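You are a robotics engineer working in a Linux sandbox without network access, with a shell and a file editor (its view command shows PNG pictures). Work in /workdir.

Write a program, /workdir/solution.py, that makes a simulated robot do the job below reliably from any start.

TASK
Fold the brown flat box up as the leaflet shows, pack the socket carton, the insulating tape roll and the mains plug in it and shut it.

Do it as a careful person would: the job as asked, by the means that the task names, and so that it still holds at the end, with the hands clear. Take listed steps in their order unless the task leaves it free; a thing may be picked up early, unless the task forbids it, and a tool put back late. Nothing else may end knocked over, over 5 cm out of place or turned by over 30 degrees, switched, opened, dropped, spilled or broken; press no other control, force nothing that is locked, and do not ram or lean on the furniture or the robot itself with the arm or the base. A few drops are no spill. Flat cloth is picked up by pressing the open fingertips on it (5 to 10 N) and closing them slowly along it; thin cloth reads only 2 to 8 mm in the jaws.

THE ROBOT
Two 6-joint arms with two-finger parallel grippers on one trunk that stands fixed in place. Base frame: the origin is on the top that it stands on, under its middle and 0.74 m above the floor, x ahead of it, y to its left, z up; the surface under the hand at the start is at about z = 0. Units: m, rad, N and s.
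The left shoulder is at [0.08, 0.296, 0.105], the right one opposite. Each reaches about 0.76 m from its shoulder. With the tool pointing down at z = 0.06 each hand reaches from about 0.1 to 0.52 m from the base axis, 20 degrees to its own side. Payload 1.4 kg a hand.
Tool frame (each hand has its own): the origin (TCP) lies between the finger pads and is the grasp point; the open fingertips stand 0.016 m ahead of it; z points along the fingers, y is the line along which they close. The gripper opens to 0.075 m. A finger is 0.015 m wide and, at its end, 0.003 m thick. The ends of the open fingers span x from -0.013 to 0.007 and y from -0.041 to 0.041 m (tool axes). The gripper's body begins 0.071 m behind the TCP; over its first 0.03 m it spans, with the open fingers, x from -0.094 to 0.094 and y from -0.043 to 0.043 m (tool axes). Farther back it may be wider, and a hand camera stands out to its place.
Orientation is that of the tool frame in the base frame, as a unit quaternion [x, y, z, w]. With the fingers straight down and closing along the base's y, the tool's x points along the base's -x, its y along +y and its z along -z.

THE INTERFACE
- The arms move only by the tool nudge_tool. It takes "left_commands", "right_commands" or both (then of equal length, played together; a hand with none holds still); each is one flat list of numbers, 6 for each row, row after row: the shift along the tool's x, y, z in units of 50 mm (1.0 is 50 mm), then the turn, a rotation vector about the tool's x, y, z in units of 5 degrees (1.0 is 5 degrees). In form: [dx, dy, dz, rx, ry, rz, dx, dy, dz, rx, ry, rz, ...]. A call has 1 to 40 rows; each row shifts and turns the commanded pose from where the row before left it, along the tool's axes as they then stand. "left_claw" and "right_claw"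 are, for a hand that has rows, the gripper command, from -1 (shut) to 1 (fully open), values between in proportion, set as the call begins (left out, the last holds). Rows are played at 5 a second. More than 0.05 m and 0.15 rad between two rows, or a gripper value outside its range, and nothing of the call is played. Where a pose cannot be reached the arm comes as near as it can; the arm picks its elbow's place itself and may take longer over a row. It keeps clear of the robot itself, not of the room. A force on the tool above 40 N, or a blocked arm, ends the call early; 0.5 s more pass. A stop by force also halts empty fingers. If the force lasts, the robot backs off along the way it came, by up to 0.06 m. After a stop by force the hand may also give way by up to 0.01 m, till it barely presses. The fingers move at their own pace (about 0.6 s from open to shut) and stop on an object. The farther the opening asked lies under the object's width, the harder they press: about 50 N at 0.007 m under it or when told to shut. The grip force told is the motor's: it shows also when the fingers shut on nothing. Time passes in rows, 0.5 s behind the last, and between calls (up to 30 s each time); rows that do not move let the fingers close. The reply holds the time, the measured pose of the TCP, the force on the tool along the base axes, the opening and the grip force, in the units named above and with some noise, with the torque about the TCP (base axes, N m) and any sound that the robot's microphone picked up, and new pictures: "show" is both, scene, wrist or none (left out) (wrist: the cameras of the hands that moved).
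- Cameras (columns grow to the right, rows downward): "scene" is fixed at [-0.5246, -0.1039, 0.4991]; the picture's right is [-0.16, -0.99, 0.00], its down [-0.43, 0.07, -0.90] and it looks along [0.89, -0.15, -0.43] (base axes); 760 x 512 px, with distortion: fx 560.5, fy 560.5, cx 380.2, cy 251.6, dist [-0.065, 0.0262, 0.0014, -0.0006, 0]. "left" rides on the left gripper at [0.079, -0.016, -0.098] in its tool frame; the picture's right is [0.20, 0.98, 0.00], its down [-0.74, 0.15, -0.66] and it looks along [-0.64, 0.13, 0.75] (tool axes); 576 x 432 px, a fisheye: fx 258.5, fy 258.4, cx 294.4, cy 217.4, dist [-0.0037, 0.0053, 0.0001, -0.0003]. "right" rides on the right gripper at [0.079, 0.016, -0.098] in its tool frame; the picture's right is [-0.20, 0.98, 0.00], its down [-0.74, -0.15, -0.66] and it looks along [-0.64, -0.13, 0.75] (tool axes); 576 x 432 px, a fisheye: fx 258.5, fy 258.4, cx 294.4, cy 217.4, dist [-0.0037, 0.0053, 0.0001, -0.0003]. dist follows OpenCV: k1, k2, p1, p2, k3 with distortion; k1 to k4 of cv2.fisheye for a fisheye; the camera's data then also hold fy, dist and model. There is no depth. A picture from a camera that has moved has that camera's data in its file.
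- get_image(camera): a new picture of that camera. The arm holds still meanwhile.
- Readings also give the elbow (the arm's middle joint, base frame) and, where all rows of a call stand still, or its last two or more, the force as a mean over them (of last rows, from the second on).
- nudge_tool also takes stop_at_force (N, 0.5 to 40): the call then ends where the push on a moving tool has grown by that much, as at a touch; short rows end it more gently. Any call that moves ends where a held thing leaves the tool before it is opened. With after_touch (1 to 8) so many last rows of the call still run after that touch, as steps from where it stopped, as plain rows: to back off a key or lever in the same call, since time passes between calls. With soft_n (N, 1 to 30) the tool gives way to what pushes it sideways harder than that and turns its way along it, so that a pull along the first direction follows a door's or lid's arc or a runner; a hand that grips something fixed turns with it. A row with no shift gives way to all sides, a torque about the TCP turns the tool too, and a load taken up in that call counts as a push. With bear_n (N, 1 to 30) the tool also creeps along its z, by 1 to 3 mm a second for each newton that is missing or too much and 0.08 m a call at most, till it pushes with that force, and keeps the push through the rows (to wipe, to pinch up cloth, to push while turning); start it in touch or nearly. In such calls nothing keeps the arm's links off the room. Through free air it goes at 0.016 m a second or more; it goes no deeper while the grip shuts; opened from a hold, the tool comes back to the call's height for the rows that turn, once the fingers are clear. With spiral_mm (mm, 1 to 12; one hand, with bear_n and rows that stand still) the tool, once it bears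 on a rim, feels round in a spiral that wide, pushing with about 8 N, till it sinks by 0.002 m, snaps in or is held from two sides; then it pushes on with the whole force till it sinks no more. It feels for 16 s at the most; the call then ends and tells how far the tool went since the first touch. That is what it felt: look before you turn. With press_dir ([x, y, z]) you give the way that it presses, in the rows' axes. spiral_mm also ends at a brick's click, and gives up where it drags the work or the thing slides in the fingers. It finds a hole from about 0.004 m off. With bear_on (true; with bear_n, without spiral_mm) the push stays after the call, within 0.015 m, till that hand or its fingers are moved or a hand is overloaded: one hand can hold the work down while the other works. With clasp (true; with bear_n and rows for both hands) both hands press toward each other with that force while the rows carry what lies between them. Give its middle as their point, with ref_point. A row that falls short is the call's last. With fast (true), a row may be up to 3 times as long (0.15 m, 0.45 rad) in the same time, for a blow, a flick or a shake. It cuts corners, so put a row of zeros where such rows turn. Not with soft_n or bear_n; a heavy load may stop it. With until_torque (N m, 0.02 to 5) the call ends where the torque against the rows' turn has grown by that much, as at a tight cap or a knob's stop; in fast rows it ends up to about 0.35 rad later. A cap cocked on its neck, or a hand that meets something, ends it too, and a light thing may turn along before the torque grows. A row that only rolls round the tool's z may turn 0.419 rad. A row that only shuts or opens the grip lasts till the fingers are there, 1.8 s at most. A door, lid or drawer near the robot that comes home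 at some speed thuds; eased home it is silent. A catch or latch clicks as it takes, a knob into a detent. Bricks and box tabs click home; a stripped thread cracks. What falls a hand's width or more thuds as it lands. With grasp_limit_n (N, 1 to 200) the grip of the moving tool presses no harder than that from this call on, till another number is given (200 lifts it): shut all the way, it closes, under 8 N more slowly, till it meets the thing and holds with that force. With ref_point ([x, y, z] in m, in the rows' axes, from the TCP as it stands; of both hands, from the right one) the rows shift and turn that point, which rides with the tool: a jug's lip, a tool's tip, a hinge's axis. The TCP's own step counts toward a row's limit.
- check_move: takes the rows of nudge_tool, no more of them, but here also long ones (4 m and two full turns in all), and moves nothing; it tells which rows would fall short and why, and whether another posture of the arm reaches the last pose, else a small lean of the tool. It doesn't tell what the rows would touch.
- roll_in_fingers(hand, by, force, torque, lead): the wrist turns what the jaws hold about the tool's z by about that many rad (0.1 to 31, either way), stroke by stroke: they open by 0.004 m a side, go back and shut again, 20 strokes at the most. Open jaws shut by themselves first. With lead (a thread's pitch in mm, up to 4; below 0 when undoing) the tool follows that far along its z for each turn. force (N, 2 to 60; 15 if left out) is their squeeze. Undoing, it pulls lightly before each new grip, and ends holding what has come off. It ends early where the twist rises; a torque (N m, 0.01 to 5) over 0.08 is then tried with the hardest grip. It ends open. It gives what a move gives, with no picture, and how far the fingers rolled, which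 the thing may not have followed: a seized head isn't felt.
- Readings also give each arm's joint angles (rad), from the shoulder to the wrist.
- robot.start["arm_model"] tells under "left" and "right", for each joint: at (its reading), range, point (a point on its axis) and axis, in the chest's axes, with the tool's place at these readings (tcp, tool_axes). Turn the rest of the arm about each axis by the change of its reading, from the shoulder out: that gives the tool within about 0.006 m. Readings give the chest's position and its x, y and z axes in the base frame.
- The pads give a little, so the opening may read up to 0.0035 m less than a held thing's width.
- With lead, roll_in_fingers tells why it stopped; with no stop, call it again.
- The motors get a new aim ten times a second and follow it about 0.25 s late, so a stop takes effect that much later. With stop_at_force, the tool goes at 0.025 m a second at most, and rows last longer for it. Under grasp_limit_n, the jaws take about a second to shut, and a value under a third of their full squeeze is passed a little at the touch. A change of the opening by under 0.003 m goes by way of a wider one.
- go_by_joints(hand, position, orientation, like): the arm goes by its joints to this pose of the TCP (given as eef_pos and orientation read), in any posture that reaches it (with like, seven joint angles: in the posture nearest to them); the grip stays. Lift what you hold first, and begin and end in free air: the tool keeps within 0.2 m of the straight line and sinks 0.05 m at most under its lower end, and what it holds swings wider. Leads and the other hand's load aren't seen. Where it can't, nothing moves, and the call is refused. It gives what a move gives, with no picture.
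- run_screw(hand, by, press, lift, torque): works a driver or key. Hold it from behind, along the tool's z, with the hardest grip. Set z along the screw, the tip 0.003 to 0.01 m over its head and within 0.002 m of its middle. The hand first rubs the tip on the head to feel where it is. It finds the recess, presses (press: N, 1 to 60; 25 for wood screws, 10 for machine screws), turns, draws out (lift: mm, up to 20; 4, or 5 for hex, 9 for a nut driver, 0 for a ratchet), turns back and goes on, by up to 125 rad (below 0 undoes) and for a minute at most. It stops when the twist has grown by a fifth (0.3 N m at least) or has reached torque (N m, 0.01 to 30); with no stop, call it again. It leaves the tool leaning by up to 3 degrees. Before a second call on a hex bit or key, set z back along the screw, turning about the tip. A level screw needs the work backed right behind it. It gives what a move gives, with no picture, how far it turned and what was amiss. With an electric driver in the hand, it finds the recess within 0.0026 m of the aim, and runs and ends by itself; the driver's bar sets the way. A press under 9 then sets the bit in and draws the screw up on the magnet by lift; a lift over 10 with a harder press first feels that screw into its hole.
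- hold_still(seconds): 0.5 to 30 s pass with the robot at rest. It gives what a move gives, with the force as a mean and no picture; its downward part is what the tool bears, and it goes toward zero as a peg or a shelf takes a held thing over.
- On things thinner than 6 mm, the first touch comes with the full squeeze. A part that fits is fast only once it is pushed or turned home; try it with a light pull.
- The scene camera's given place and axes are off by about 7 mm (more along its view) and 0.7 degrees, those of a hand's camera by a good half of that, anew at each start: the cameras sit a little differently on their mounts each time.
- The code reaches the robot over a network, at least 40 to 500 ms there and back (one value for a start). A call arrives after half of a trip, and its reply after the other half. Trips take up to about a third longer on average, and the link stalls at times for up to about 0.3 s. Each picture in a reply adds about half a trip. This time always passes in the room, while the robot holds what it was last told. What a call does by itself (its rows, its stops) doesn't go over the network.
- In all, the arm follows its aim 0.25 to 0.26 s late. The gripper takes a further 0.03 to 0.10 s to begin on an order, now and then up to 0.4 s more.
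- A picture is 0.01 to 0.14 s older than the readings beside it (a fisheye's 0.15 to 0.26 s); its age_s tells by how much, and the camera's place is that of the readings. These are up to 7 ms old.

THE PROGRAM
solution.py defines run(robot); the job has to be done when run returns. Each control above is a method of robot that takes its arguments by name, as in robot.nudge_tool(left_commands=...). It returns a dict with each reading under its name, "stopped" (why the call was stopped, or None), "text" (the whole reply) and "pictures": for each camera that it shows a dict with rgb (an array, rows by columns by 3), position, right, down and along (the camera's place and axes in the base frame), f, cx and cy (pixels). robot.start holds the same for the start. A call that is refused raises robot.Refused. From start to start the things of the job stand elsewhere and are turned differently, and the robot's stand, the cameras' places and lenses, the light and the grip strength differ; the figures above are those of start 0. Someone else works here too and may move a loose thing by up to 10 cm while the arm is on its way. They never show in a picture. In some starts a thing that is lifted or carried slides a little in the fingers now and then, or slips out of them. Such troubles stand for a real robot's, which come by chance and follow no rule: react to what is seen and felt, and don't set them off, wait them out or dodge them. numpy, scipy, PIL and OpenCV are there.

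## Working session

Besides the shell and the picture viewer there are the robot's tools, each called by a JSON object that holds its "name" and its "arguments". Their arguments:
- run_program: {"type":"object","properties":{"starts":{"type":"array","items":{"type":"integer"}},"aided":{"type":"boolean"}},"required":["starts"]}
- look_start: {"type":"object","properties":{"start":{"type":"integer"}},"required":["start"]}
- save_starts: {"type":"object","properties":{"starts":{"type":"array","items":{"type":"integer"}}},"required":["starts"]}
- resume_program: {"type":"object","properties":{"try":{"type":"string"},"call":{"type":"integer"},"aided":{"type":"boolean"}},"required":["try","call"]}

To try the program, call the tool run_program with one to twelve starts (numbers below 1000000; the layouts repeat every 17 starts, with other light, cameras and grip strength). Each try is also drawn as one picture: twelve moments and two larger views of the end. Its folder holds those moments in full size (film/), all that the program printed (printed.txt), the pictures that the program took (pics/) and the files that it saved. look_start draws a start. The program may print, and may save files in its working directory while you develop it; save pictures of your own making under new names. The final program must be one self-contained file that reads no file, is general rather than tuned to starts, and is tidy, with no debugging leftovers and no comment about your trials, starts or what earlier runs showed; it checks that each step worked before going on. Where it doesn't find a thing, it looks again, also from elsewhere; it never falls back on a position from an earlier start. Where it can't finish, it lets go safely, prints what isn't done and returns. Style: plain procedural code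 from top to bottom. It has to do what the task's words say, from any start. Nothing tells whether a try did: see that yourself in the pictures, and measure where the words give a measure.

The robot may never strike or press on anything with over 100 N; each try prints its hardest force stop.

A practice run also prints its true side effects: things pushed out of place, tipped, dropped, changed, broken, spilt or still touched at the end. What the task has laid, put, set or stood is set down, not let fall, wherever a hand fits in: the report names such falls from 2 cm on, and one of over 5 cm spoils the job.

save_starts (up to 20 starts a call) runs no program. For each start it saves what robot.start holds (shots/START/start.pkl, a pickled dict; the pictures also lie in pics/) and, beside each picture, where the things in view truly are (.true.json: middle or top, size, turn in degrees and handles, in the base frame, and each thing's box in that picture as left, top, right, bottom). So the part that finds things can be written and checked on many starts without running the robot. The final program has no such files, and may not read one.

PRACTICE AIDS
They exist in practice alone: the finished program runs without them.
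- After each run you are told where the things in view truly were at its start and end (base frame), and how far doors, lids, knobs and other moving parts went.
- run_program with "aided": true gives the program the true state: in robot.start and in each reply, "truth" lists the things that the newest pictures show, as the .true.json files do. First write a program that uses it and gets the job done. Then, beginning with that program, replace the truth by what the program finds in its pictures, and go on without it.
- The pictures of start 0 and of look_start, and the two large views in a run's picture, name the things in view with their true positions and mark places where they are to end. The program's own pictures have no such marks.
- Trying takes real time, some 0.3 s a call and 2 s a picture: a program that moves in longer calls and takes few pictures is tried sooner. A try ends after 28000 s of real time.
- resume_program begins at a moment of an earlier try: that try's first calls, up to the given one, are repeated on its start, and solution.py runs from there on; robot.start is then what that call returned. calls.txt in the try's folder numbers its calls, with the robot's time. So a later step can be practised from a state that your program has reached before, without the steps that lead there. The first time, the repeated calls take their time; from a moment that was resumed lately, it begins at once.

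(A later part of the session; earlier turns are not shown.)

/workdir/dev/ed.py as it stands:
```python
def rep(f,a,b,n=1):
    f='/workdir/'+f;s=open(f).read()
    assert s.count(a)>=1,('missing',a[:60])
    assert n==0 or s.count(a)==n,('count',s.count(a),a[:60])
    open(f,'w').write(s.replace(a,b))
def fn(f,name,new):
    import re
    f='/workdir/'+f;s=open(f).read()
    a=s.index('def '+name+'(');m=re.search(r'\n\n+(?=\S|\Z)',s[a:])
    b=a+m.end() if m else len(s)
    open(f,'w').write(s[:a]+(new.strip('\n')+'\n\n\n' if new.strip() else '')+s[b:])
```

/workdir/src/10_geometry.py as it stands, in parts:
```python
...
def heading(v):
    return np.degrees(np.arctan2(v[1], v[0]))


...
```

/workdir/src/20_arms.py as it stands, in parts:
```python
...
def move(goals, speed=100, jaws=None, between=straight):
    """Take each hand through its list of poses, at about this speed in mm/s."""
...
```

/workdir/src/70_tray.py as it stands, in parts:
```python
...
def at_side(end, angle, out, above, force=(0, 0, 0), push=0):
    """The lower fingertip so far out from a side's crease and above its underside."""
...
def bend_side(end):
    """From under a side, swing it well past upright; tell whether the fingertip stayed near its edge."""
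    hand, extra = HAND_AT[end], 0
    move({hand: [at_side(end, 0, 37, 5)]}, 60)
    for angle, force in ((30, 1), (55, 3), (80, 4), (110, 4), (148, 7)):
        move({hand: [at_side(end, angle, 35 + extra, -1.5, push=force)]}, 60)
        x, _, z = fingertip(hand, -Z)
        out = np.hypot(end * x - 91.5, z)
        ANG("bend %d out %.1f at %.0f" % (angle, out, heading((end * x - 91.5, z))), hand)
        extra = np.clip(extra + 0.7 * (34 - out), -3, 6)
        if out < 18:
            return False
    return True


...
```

```bash
cd /workdir && ./sm 113; ./nm 113; for d in runs/113*; do grep rss $d/log.txt | sed -n '1p;2p;$p' | tr '\n' ' '; echo; done; for s in 150 151; do grep -nE -B6 -A8 "^   ! .*stopped" runs/113_start$s/log.txt | cut -c1-220; echo; done
```

```text
113_start139:  | The box is folded, packed and shut.  end 486 t 1083.8
113_start140:  | The box is folded, packed and shut.  end 497 t 1128.0
113_start145:  | The box is folded, packed and shut.  end 486 t 1085.5
113_start148:  | The box is folded, packed and shut.  end 478 t 1069.4
113_start149: lock_front(1,) 276  | The box is folded, packed and shut.  end 487 t 1057.2
113_start150: fold_side(1, 1) 179  | The box is folded, packed and shut.  end 534 t 1336.8
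113_start151: fold_side(-1, 1) 196  | The box is folded, packed and shut.  end 531 t 1189.7
113_start152:  | The box is folded, packed and shut.  end 460 t 1142.7
113_start139 drags 3 carries 5 unseen 0 tucks 1 milk 1 press 0 puts r[-58 -1 8.3] l[-3 -0 7.2] l[55 3 10.0] 
113_start140 drags 2 carries 6 unseen 0 tucks 1 milk 1 press 0 puts r[-55 1 7.2] l[-3 0 7.7] l[55 2 6.4] 
113_start145 drags 3 carries 4 unseen 0 tucks 1 milk 1 press 0 puts r[-56 -0 7.3] l[-3 0 8.1] l[54 1 8.1] 
113_start148 drags 1 carries 6 unseen 0 tucks 1 milk 1 press 0 puts r[-56 -2 7.9] l[-2 -0 9.2] l[53 -0 8.8] 
113_start149 drags 1 carries 5 unseen 0 tucks 1 milk 1 press 0 puts r[-56 2 7.9] l[-1 -0 7.9] l[56 -1 7.7] 
113_start150 drags 1 carries 7 unseen 0 tucks 1 milk 1 press 0 puts r[-56 -0 7.7] l[-3 1 7.6] l[52 1 7.7] 
   ! 22 [('left hand out of reach, approached as far as the arm can', "row 4 (row 4: the arm would meet the robot's body; short by 0.027 m and 0.105 r
   ! 163 [('stopped', 'stopped in row 2 (right hand): the force on the tool passed its limit at 40 N (the readings are from after the stop); the comma
113_start151 drags 3 carries 6 unseen 0 tucks 1 milk 1 press 0 puts r[-56 -1 7.8] l[-3 -1 7.7] l[51 -1 7.3] 
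   ! 180 [('stopped', 'stopped in row 2 (left hand): the force on the tool passed its limit at 40 N (the readings are from after the stop); the comman
113_start152 drags 2 carries 4 unseen 0 tucks 1 milk 1 press 0 puts r[-57 1 6.7] l[-0 0 7.2] l[56 -0 6.7] 
   rss 99 cpu 1    rss 219 cpu 23    rss 219 cpu 64 
   rss 99 cpu 1    rss 213 cpu 28    rss 213 cpu 67 
   rss 99 cpu 1    rss 217 cpu 26    rss 217 cpu 66 
   rss 99 cpu 1    rss 212 cpu 27    rss 212 cpu 65 
   rss 99 cpu 1    rss 222 cpu 29    rss 222 cpu 70 
   rss 99 cpu 1    rss 214 cpu 28    rss 214 cpu 70 
   rss 99 cpu 1    rss 212 cpu 29    rss 212 cpu 72 
   rss 99 cpu 1    rss 219 cpu 24    rss 219 cpu 62 
48- [244.1   1.   93.1]]
49-gauge [-4.9 -2.  -0.9]
50-   rss 214 cpu 28
51-MARK fold_side(1, 0) 153 t 292.5
52-157 hold l[143 -1 22.8] F[0 0 2] o34.0 r[-22 4 -1.2] F[-2 -0 25] o0.2 |   
53-162 bend 30 out 43.5 at 9 l[127 -1 22.0] F[6 7 1] o34.4 | Rs=7  
54:   ! 163 [('stopped', 'stopped in row 2 (right hand): the force on the tool passed its limit at 40 N (the readings are from after the stop); the commanded pose is now the measured one'), ('stopped in row 2 (right hand
55-163 bend 55 out 42.4 at 8 l[126 -1 21.3] F[1 -1 1] o34.0 |  off [ 2. -7.  0.] 
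56-164 bend 80 out 43.7 at 86 l[88 4 59.1] F[0 -0 -2] o34.0 |  off [ 2. -7.  0.] 
57-165 bend 110 out 40.1 at 107 l[70 2 52.4] F[0 0 -3] o34.0 |  off [ 2. -7.  0.] 
58-166 bend 148 out 27.7 at 145 l[57 2 27.8] F[-0 -7 -1] o34.0 |  off [ 2. -7.  0.] 
59-179 fit [247.5  -5.7  93.2] err [1.4 0.4 0.1] Rs=7(8)
60-   rss 214 cpu 30
61-MARK fold_side(1, 1) 179 t 373.1
62-183 hold l[142 -1 22.4] F[-1 2 3] o34.0 r[-22 4 -1.6] F[-1 1 24] o0.2 |   
--
113-308 90 33 85 r[4 -41 59.6] F[5 -8 -2] o69.0 | Rs=82 Lf=92 Rf=88 fw=82 wt=60 off [3. 2. 0.] 
114-311 close r[4 -47 52.8] F[-1 -2 0] o38.4 | Ls=82 Lf=100 Rf=99 fw=91 wt=57 off [3. 2. 0.] 
115-312 8 r[-0 -42 27.3] F[0 -2 5] o38.4 | Ls=89 Rs=89 Lf=94 Rf=94 wt=88 iw=29 off [3. 2. 0.] 
116-313 0 r[-2 -48 15.6] F[-1 0 6] o28.4 | Lf=90 Rf=90 wt=98 iw=49 off [3. 2. 0.] 
117-314 down r[-4 -48 4.2] F[-5 -2 3] o27.7 | fw=90 iw=57 off [3. 1. 0.] 
118-315 roll g7 <88.5 88.6 73.5 tab -40.5 3.6> r[-4 -53 3.8] F[-0 0 2] o22.8 | wt=89 iw=74 off [3. 1. 0.] 
119:   ! 316 [('stopped', 'stopped in row 4 (right hand): the held thing left the tool; the commanded pose is now the measured one'), ('stopped in row 4 (right hand)', 'the held thing left the tool; the commanded pose is
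120-316 roll g0 <89.7 69.9 108.4 tab -53.6 3.2> r[-3 -58 4.2] F[0 0 -1] o15.2 | wt=70 iw=108 off [ 3. -0.  0.] 
121-317 roll g54 <90.0 70.2 110.0 tab -55.1 3.1> r[-1 -58 4.6] F[-1 -0 0] o8.5 | iw=110 off [4. 2. 0.] 
122-320 soft g54 <90.0 69.5 110.6 tab -55.0 3.2> r[1 -58 22.9] F[2 1 0] o8.6 |  off [4. 2. 0.] 
123-   ! 323 [('heard', 'click, click')]
124-323 milk g20 <90.0 80.4 100.1 tab -55.0 1.9> r[-3 -58 15.8] F[0 0 25] o9.0 | wt=80 iw=100 off [3. 1. 0.] 
125-337 fit [ 290.5 -126.1   16.9] err [-1.6 -1.3 -0.2] 
126-   rss 214 cpu 46
127-MARK raise_lid(0,) 337 t 820.8

52-161 bend 148 out 30.8 at 135 l[58 0 33.7] F[10 3 8] o33.8 | Rs=139 Rf=-7 Rb=-7  
53-170 fit [248.8  -4.2  86.5] err [1.1 0.  0. ] Rs=84(84)
54-   rss 212 cpu 31
55-MARK fold_side(-1, 0) 170 t 317.8
56-174 hold l[20 1 -1.1] F[1 1 24] o0.0 r[-142 0 22.6] F[-1 -1 3] o34.1 | Rs=84 Rf=-1 Rb=-1  
57-179 bend 30 out 43.2 at 9 r[-127 -1 22.1] F[-9 4 1] o34.3 | Ls=8  
58:   ! 180 [('stopped', 'stopped in row 2 (left hand): the force on the tool passed its limit at 40 N (the readings are from after the stop); the commanded pose is now the measured one'), ('stopped in row 2 (left hand)'
59-180 bend 55 out 42.4 at 9 r[-126 -1 21.7] F[-1 -0 -1] o33.9 |  off [1. 7. 0.] 
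60-181 bend 80 out 44.2 at 87 r[-87 4 59.6] F[-1 -1 -2] o33.9 |  off [1. 7. 0.] 
61-182 bend 110 out 41.8 at 108 r[-69 2 53.9] F[-1 -5 -2] o33.9 |  off [1. 7. 0.] 
62-183 bend 148 out 27.3 at 144 r[-57 2 27.9] F[-3 -0 -1] o33.9 |  off [1. 7. 0.] 
63-196 fit [251.2   3.2  86.7] err [1.5 0.4 0.3] Ls=6(8)
64-   rss 212 cpu 34
65-MARK fold_side(-1, 1) 196 t 386.8
66-200 hold l[22 3 -1.3] F[0 1 25] o0.0 r[-142 -1 22.4] F[-0 1 2] o33.9 |   
--
110-MARK lock_front(0,) 301 t 670.5
111-   F 303 29 [('left', [-3.4, 7.7, 28.1])] ['raise_front', 'hold_floor', 'move']
112-   F 304 29 [('left', [-4.8, 7.6, 27.7])] ['lock_front', 'raise_front', 'move']
113-304 90 33 87 r[3 -40 58.8] F[3 -7 -3] o68.4 | Lf=96 Rf=91 fw=86 wt=58  
114-307 close r[3 -48 50.9] F[1 -3 1] o37.8 | Lf=98 Rf=96 fw=91  
115-308 8 r[-0 -43 25.3] F[1 -3 7] o37.8 | Ls=89 Rs=89 Lf=94 Rf=94 wt=90 iw=29  
116:   ! 309 [('stopped', 'stopped in row 4 (right hand): the held thing left the tool; the commanded pose is now the measured one'), ('stopped in row 4 (right hand)', 'the held thing left the tool; the commanded pose is
117-309 0 r[-2 -49 17.6] F[-5 -1 -1] o28.9 | Lf=91 Rf=90 wt=98 iw=47  
118:   ! 310 [('stopped', 'stopped in row 2 (right hand): the held thing left the tool; the commanded pose is now the measured one'), ('stopped in row 2 (right hand)', 'the held thing left the tool; the commanded pose is
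119-310 down r[-1 -48 18.1] F[6 -1 1] o33.4 | iw=42  
120-311 down r[-7 -49 1.1] F[-1 -1 8] o30.7 | iw=53  
121-312 roll g16 <88.6 92.0 68.6 tab -39.3 3.6> r[-6 -51 1.9] F[1 -0 1] o23.3 | fw=89 wt=92 iw=69  
122:   ! 313 [('stopped', 'stopped in row 4 (right hand): the held thing left the tool; the commanded pose is now the measured one'), ('stopped in row 4 (right hand)', 'the held thing left the tool; the commanded pose is
123-313 roll g0 <89.0 72.9 99.6 tab -48.9 3.4> r[-6 -53 4.2] F[5 3 -1] o17.8 | wt=73 iw=100 off [-1.  4. -0.] 
124-314 roll g58 <89.8 75.6 104.8 tab -55.0 2.5> r[-2 -57 4.5] F[2 0 -0] o8.4 | wt=76 iw=105 off [ 2.  4. -0.] tilt 1
125-   ! 315 [('heard', 'click, click')]
126-317 soft g59 <89.6 80.7 99.8 tab -55.0 1.9> r[-0 -57 22.5] F[-1 1 0] o8.3 | wt=81 iw=100 off [ 3.  4. -0.] 
127-320 milk g16 <89.5 84.0 96.5 tab -54.9 1.5> r[-4 -57 6.7] F[4 1 18] o9.2 | wt=84 iw=96 off [ 2.  4. -0.] 
128-334 fit [ 295.1 -127.    15.7] err [-0.4 -0.4  0.2] 
129-   rss 212 cpu 47
130-MARK raise_lid(0,) 334 t 728.9
```

```bash
cd /workdir && grep -h "bend 30" runs/11[13]*/log.txt runs/10*/log.txt runs/09[5-9]*/log.txt | awk '{print $5"/"$7}' | sort -n | tr '\n' ' '; echo; grep -h "bend 55" runs/11[13]*/log.txt runs/10*/log.txt runs/09[5-9]*/log.txt| awk '{print $5"/"$7}' | sort -n | tr '\n' ' '; echo; ./sec 113_start149 'lock_front' 170
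```

```text
34.0/28 34.3/23 34.3/30 34.6/29 34.7/25 34.7/29 35.0/27 35.1/27 35.2/25 35.3/26 35.4/29 35.5/29 35.6/26 35.6/31 35.7/26 35.7/27 35.7/29 35.7/31 35.8/24 35.8/28 35.8/28 35.8/29 35.9/30 36.1/24 36.1/27 36.2/25 36.2/27 36.2/27 36.2/29 36.3/25 36.3/27 36.3/28 36.3/30 36.4/26 36.4/26 36.5/23 36.5/27 36.5/29 36.6/26 36.6/28 36.6/28 36.6/29 36.7/29 36.8/26 36.8/27 36.8/30 36.9/28 36.9/29 37.0/23 37.0/25 37.2/22 37.2/27 37.2/29 37.3/24 37.6/30 37.7/26 37.9/27 38.1/21 38.2/20 42.6/15 42.7/13 43.1/11 43.2/9 43.5/9 
33.4/44 33.7/49 34.0/40 34.0/51 34.4/44 34.4/47 34.4/52 34.5/46 34.5/46 34.6/47 34.6/47 34.6/49 34.6/50 34.7/47 34.7/50 34.8/48 34.8/48 34.8/51 34.9/49 34.9/51 35.0/49 35.0/50 35.0/50 35.0/51 35.0/51 35.0/54 35.1/52 35.2/47 35.2/48 35.2/49 35.3/49 35.3/51 35.4/47 35.4/50 35.4/50 35.4/53 35.4/56 35.5/50 35.5/52 35.6/49 35.6/50 35.6/51 35.7/51 35.7/53 35.8/48 35.8/48 35.8/53 35.8/53 35.9/44 36.0/53 36.0/53 36.1/49 36.1/52 36.2/50 36.2/51 36.3/51 36.3/53 36.4/50 36.8/52 37.8/38 38.1/33 38.2/37 42.4/8 42.4/9 
MARK lock_front(0,) 260 t 551.1
263 90 31 84 r[2 -41 56.4] F[3 -7 -2] o68.6 | Lf=103 Rf=89 fw=85 wt=51 iw=16  
266 close r[3 -48 50.6] F[-2 -3 2] o38.7 | Ls=75 Lf=107 Rf=97 fw=91 wt=48  
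267 8 r[3 -45 43.2] F[-1 -10 17] o38.1 | Ls=83 Lf=106 Rf=104 wt=51 iw=40  
268 0 r[3 -46 43.3] F[-0 -4 21] o31.2 | Lf=102 Rf=101 wt=39 iw=65  
276 fit [ 289.9 -123.8   16. ] err [-1.3  0.3  0.2] fw=47(50) wt=60(61) iw=34(30)
   rss 222 cpu 46
MARK lock_front(1,) 276 t 583.0
279 90 35 89 r[2 -39 61.8] F[2 -10 -0] o68.3 | Lf=98 Rf=98 wt=54 iw=29  
   F 282 29 [('left', [-3.1, 8.6, 27.8])] ['lock_front', 'raise_front', 'move']
282 close r[2 -48 51.0] F[-2 -3 2] o37.7 |   
283 8 r[-3 -45 22.2] F[-3 -4 4] o38.3 | Ls=88 Rs=88 Lf=91 Rf=91 fw=88 wt=82 iw=46  
284 0 r[-3 -49 13.4] F[3 -2 3] o28.1 | Ls=90 Rs=90 fw=90 wt=97 iw=53  
285 down r[-5 -48 2.2] F[-2 -3 3] o30.5 | fw=88 iw=55  
286 roll g18 <88.6 91.1 69.7 tab -39.5 3.7> r[-5 -52 2.5] F[1 -1 3] o23.5 | wt=91 iw=70  
   ! 287 [('stopped', 'stopped in row 3 (right hand): the held thing left the tool; the commanded pose is now the measured one'), ('stopped in row 3 (right hand)', 'the h
287 roll g0 <89.4 70.9 104.7 tab -51.4 3.2> r[-5 -58 2.7] F[8 1 0] o18.6 | Rs=88 wt=71 iw=105  
288 roll g58 <90.0 69.9 110.3 tab -55.1 3.1> r[-3 -58 3.3] F[0 1 -1] o8.5 | Ls=88 fw=90 iw=110  
291 soft g58 <90.0 69.8 110.3 tab -55.0 3.1> r[-0 -57 22.9] F[1 -0 0] o8.5 |  off [ 2.  3. -0.] 
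   ! 294 [('heard', 'click, click')]
294 milk g22 <89.9 81.3 99.2 tab -55.0 1.8> r[-3 -58 18.5] F[3 1 27] o9.2 | wt=81 iw=99  
308 fit [ 292.2 -121.7   16.5] err [ 1.  -0.6  0.6] 
   rss 222 cpu 47
```

```bash
cd /workdir && for a in 80 110 148; do grep -h "bend $a" runs/11[13]*/log.txt runs/10*/log.txt runs/09[5-9]*/log.txt | awk '{print $5}' | sort -n | sed -n '1,2p' | tr '\n' ' ';  grep -h "bend $a" runs/11[13]*/log.txt runs/10*/log.txt runs/09[5-9]*/log.txt | awk '{print $5}' | sort -n | tail -5 | tr '\n' ' '; echo; done
python3 - <<'E'
import sys; sys.path.insert(0,'dev')
from ed import *
f='src/70_tray.py'
rep(f,'''    move({hand: [at_side(end, 0, 37, 5)]}, 60)
''','''    move({hand: [at_side(end, 0, 49, 2.7), at_side(end, 0, 36, 4)]}, 60)
''')
rep(f,'''        if out < 18:
''','''        if not 18 < out < 41:
''')
rep(f,'''tell whether the fingertip stayed near its edge."""''','''tell whether the fingertip stayed just inside its edge."""''')
E
cat dev/e6.py; echo "LAST=2;TRIES=3" > dev/e6.py; ./mk dev/e6.py runs/113_start150/m153.pkl runs/113_start151/m170.pkl
```

```text
29.7 29.9 41.2 41.7 43.7 44.2 44.8 
21.1 21.9 34.6 35.3 40.0 40.1 41.8 
21.2 21.7 33.4 33.6 33.9 34.1 34.3 
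LAST=6;TRIES=4
```

```bash
cd /workdir && python3 - <<'E'
import sys; sys.path.insert(0,'dev')
from ed import *
f='src/70_tray.py'
rep(f,'''        if not 18 < out < 41:
''','''        if out < 18 or heading((end * x - 91.5, z)) < 0.4 * angle:
''')
rep(f,'''tell whether the fingertip stayed just inside its edge."""''','''tell whether the fingertip went along near its edge."""''')
E
./mk dev/e6.py runs/113_start150/m153.pkl runs/113_start151/m170.pkl
```

```text
(no output)
```

{"name": "resume_program", "arguments": {"try": "113_start150", "call": 153, "aided": true}}

```text
start 150: the program ran to its end; ended at 437 s after 45 calls; force stops 0; side effects: none; picture: runs/114_start150/film.png
truly, at the start (base frame, m): brown flat box middle [0.207, -0.06, 0.002], turned 110.0 degrees; socket carton middle [0.289, -0.295, 0.013], turned -96.0 degrees; brown flat box inside top [0.206, -0.06, 0.003], turned 110.0 degrees; insulating tape roll middle [0.224, 0.177, 0.009], turned -60.0 degrees; mains plug middle [0.088, 0.125, 0.01], turned -6.0 degrees; brown flat box left front ear middle [0.328, -0.137, 0.002], turned to -0.0 degrees (shut 90.0, open 0.0); brown flat box left side middle [0.246, -0.167, 0.002], turned to 0.0 degrees (shut 90.0, open 0.0); brown flat box left back ear middle [0.167, -0.195, 0.002], turned to 0.0 degrees (shut 90.0, open 0.0); brown flat box right front ear middle [0.25, 0.077, 0.002], turned to -0.0 degrees (shut 90.0, open 0.0); brown flat box wall top middle [0.311, -0.022, 0.002], turned to -0.0 degrees (shut 90.0, open 0.0); brown flat box front wall middle [0.286, -0.031, 0.002], turned to -0.0 degrees (shut 90.0, open 0.0); brown flat box inner wall middle [0.335, -0.014, 0.002], turned to 0.0 degrees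 (shut 90.0, open 0.0); brown flat box left lid wing middle [0.086, -0.213, 0.002], turned to 0.0 degrees (shut 90.0, open 0.0); brown flat box right side middle [0.168, 0.048, 0.002], turned to 0.0 degrees (shut 90.0, open 0.0); brown flat box back wall middle [0.128, -0.088, 0.002], turned to -0.0 degrees (shut 90.0, open 0.0); brown flat box lid middle [0.054, -0.115, 0.002], turned to -0.0 degrees (shut 90.0, open 0.0)
truly, at the end (base frame, m): brown flat box middle [0.25, 0.004, 0.002], turned 94.0 degrees; socket carton middle [0.253, -0.33, 0.013], turned -138.0 degrees; brown flat box inside top [0.248, 0.004, 0.003], turned 94.0 degrees; insulating tape roll middle [0.237, 0.336, 0.009], turned -70.0 degrees; mains plug middle [0.325, 0.334, 0.01], turned -39.0 degrees; brown flat box right front ear middle [0.33, 0.105, 0.024], turned to -0.9 degrees (shut 90.0, open 0.0); brown flat box left side middle [0.257, -0.09, 0.024], turned to 82.6 degrees (shut 90.0, open 0.0); brown flat box left front ear middle [0.343, -0.084, 0.024], turned to -1.2 degrees (shut 90.0, open 0.0); brown flat box right side middle [0.243, 0.098, 0.024], turned to 82.5 degrees (shut 90.0, open 0.0); brown flat box left back ear middle [0.173, -0.096, 0.024], turned to -1.2 degrees (shut 90.0, open 0.0); brown flat box right back ear middle [0.16, 0.093, 0.024], turned to -0.9 degrees (shut 90.0, open 0.0); brown flat box front wall middle [0.334, 0.01, 0.002], turned to 0.1 degrees (shut 90.0, open 0.0); brown flat box left lid wing middle [0.092, -0.111, 0.002], turned to 0.0 degrees (shut 90.0, open 0.0); brown flat box wall top middle [0.36, 0.012, 0.002], turned to -0.0 degrees (shut 90.0, open 0.0); brown flat box inner wall middle [0.385, 0.014, 0.002], turned to -0.0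 degrees (shut 90.0, open 0.0); brown flat box right lid wing middle [0.077, 0.096, 0.002], turned to 0.0 degrees (shut 90.0, open 0.0)
truly, parts that move: brown flat box left front ear turns from 90 (shut) to 0 (open) degrees: -0 at the start, -8.6 to -0 on the way, -1.2 at the end; brown flat box left side turns from 90 (shut) to 0 (open) degrees: 0 at the start, 0 to 138.6 on the way, 82.6 at the end; brown flat box left back ear turns from 90 (shut) to 0 (open) degrees: 0 at the start, -8.6 to 0.1 on the way, -1.2 at the end; brown flat box right front ear turns from 90 (shut) to 0 (open) degrees: -0 at the start, -8.7 to 0.1 on the way, -0.9 at the end; brown flat box wall top turns from 90 (shut) to 0 (open) degrees: -0 at the start, -0 to -0 on the way, -0 at the end; brown flat box front wall turns from 90 (shut) to 0 (open) degrees: -0 at the start, -0 to 0.2 on the way, 0.1 at the end; brown flat box inner wall turns from 90 (shut) to 0 (open) degrees: 0 at the start, 0 to 0 on the way, -0 at the end; brown flat box left lid wing turns from 90 (shut) to 0 (open) degrees: 0 at the start, 0 to 0 on the way, 0 at the end
The box is folded, packed and shut.
```

{"name": "resume_program", "arguments": {"try": "113_start151", "call": 170, "aided": true}}

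```text
start 151: the program ran to its end; ended at 386 s after 23 calls; force stops 0; side effects: none; picture: runs/115_start151/film.png
truly, at the start (base frame, m): brown flat box middle [0.337, -0.258, 0.002], turned 77.0 degrees; socket carton middle [0.132, -0.431, 0.013], turned 152.0 degrees; brown flat box inside top [0.335, -0.258, 0.003], turned 77.0 degrees; insulating tape roll middle [0.397, -0.028, 0.009], turned 105.0 degrees; mains plug middle [0.136, 0.079, 0.01], turned -38.0 degrees; brown flat box front wall middle [0.419, -0.278, 0.002], turned to -0.0 degrees (shut 90.0, open 0.0); brown flat box wall top middle [0.444, -0.284, 0.002], turned to -0.0 degrees (shut 90.0, open 0.0); brown flat box inner wall middle [0.469, -0.29, 0.002], turned to -0.0 degrees (shut 90.0, open 0.0); brown flat box left front ear middle [0.395, -0.389, 0.002], turned to -0.0 degrees (shut 90.0, open 0.0); brown flat box left side middle [0.31, -0.369, 0.002], turned to 0.0 degrees (shut 90.0, open 0.0); brown flat box right front ear middle [0.448, -0.167, 0.002], turned to -0.0 degrees (shut 90.0, open 0.0); brown flat box right side middle [0.363, -0.147, 0.002], turned to 0.0 degrees (shut 90.0, open 0.0); brown flat box back wall middle [0.255, -0.239, 0.002], turned to -0.0 degrees (shut 90.0, open 0.0); brown flat box left back ear middle [0.229, -0.35, 0.002], turned to 0.0 degrees (shut 90.0, open 0.0); brown flat box right back ear middle [0.282, -0.128, 0.002], turned to 0.0 degrees (shut 90.0, open 0.0); brown flat box lid middle [0.178, -0.22, 0.002], turned to -0.0 degrees (shut 90.0, open 0.0)
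truly, at the end (base frame, m): brown flat box middle [0.241, -0.004, 0.002], turned 87.0 degrees; socket carton middle [0.132, -0.431, 0.013], turned 152.0 degrees; brown flat box inside top [0.24, -0.004, 0.003], turned 87.0 degrees; insulating tape roll middle [0.317, 0.337, 0.009], turned -147.0 degrees; mains plug middle [0.237, 0.335, 0.01], turned -40.0 degrees; brown flat box left front ear middle [0.323, -0.103, 0.024], turned to -1.1 degrees (shut 90.0, open 0.0); brown flat box left side middle [0.237, -0.098, 0.024], turned to 82.7 degrees (shut 90.0, open 0.0); brown flat box right side middle [0.246, 0.09, 0.024], turned to 84.0 degrees (shut 90.0, open 0.0); brown flat box right front ear middle [0.333, 0.086, 0.024], turned to -0.7 degrees (shut 90.0, open 0.0); brown flat box right back ear middle [0.163, 0.095, 0.024], turned to -0.6 degrees (shut 90.0, open 0.0); brown flat box left back ear middle [0.153, -0.094, 0.024], turned to -1.1 degrees (shut 90.0, open 0.0); brown flat box front wall middle [0.326, -0.008, 0.002], turned to 0.0 degrees (shut 90.0, open 0.0); brown flat box wall top middle [0.351, -0.009, 0.002], turned to 0.0 degrees (shut 90.0, open 0.0); brown flat box right lid wing middle [0.081, 0.108, 0.002], turned to 0.2 degrees (shut 90.0, open 0.0); brown flat box inner wall middle [0.377, -0.011, 0.002], turned to -0.0 degrees (shut 90.0, open 0.0); brown flat box left lid wing middle [0.07, -0.098, 0.002], turned to 0.0 degrees (shut 90.0, open 0.0)
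truly, parts that move: brown flat box front wall turns from 90 (shut) to 0 (open) degrees: -0 at the start, -0 to 0.1 on the way, 0 at the end; brown flat box wall top turns from 90 (shut) to 0 (open) degrees: -0 at the start, -0 to -0 on the way, 0 at the end; brown flat box inner wall turns from 90 (shut) to 0 (open) degrees: -0 at the start, -0 to -0 on the way, -0 at the end; brown flat box left front ear turns from 90 (shut) to 0 (open) degrees: -0 at the start, -9.3 to 0.3 on the way, -1.1 at the end; brown flat box left side turns from 90 (shut) to 0 (open) degrees: 0 at the start, 0 to 138.9 on the way, 82.7 at the end; brown flat box right front ear turns from 90 (shut) to 0 (open) degrees: -0 at the start, -13.8 to 0.3 on the way, -0.7 at the end; brown flat box right side turns from 90 (shut) to 0 (open) degrees: 0 at the start, 0 to 141 on the way, 84 at the end; brown flat box back wall turns from 90 (shut) to 0 (open) degrees: -0 at the start, -0 to 0.1 on the way, 0.1 at the end
The box is folded, packed and shut.
```

```bash
cd /workdir && cut -c1-150 runs/114*/log.txt runs/115*/log.txt | grep -v rss
```

```text
MARK fold_side(1, 0) 153 t 294.9
157 hold l[142 -1 22.7] F[4 -1 1] o34.0 r[-22 4 -1.1] F[-2 1 24] o0.0 |   
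162 bend 30 out 37.0 at 26 l[118 0 32.4] F[1 -2 -4] o34.2 | Rs=28  
163 bend 55 out 36.1 at 49 l[109 -0 43.4] F[3 4 -2] o34.3 | Rs=50  
164 bend 80 out 32.5 at 69 l[95 1 45.4] F[8 -6 -4] o34.3 | Rs=70  
165 bend 110 out 32.2 at 98 l[77 1 45.4] F[5 1 -2] o33.9 | Rs=100  
166 bend 148 out 31.3 at 135 l[57 0 34.1] F[9 0 5] o34.1 | Rs=138 Rf=-5 Rb=-5  
175 fit [246.3   2.1  93. ] err [ 1.1  0.1 -0.1] Rs=85(83)
MARK fold_side(-1, 0) 175 t 360.5
179 hold l[25 0 -1.8] F[0 1 25] o0.2 r[-143 0 21.8] F[-2 -3 -0] o34.1 | Rs=83 Rf=-1 Rb=-1  
184 bend 30 out 36.3 at 26 r[-118 1 31.6] F[-2 -2 -3] o34.2 | Ls=25  
185 bend 55 out 35.7 at 48 r[-109 0 42.4] F[-5 -0 -3] o34.0 | Ls=46  
186 bend 80 out 31.9 at 68 r[-95 0 44.6] F[-5 -4 -1] o33.9 | Ls=68  
187 bend 110 out 23.0 at 87 r[-82 1 36.1] F[-7 -4 -2] o34.0 | Ls=87  
188 bend 148 out 22.1 at 135 r[-63 2 26.7] F[-12 -1 10] o33.9 | Ls=138 Lf=-5 Lb=-5  
197 fit [246.6   2.4  93. ] err [ 1.5  0.4 -0.1] Ls=87(83)
PRINT The box is folded, packed and shut.
MARK end 198 t 437.0
MARK fold_side(-1, 0) 170 t 318.9
174 hold l[19 0 -0.4] F[0 2 23] o0.0 r[-143 -0 22.1] F[-1 1 3] o34.1 | Rs=84  
179 bend 30 out 36.5 at 21 r[-119 -0 28.9] F[-4 -3 -4] o33.9 | Ls=23  
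180 bend 55 out 34.0 at 43 r[-110 -1 38.6] F[-8 -6 -4] o34.0 | Ls=43  
181 bend 80 out 32.7 at 67 r[-96 -0 45.0] F[-4 0 -2] o33.9 | Ls=68  
182 bend 110 out 32.3 at 99 r[-76 -0 45.5] F[-6 -2 1] o34.3 | Ls=100  
183 bend 148 out 31.6 at 136 r[-57 -0 33.7] F[-7 -5 6] o33.9 | Ls=138 Lf=-6 Lb=-6  
192 fit [248.9  -3.7  86.5] err [1.3 0.5 0. ] Ls=83(83)
PRINT The box is folded, packed and shut.
MARK end 193 t 385.5
```

```bash
cd /workdir && ./fin && cp solution.py dev/solution_116.py && grep -nE "DEBUG|truth|open\(|pickle|start [0-9]" solution.py
```

```text
1703 lines
```

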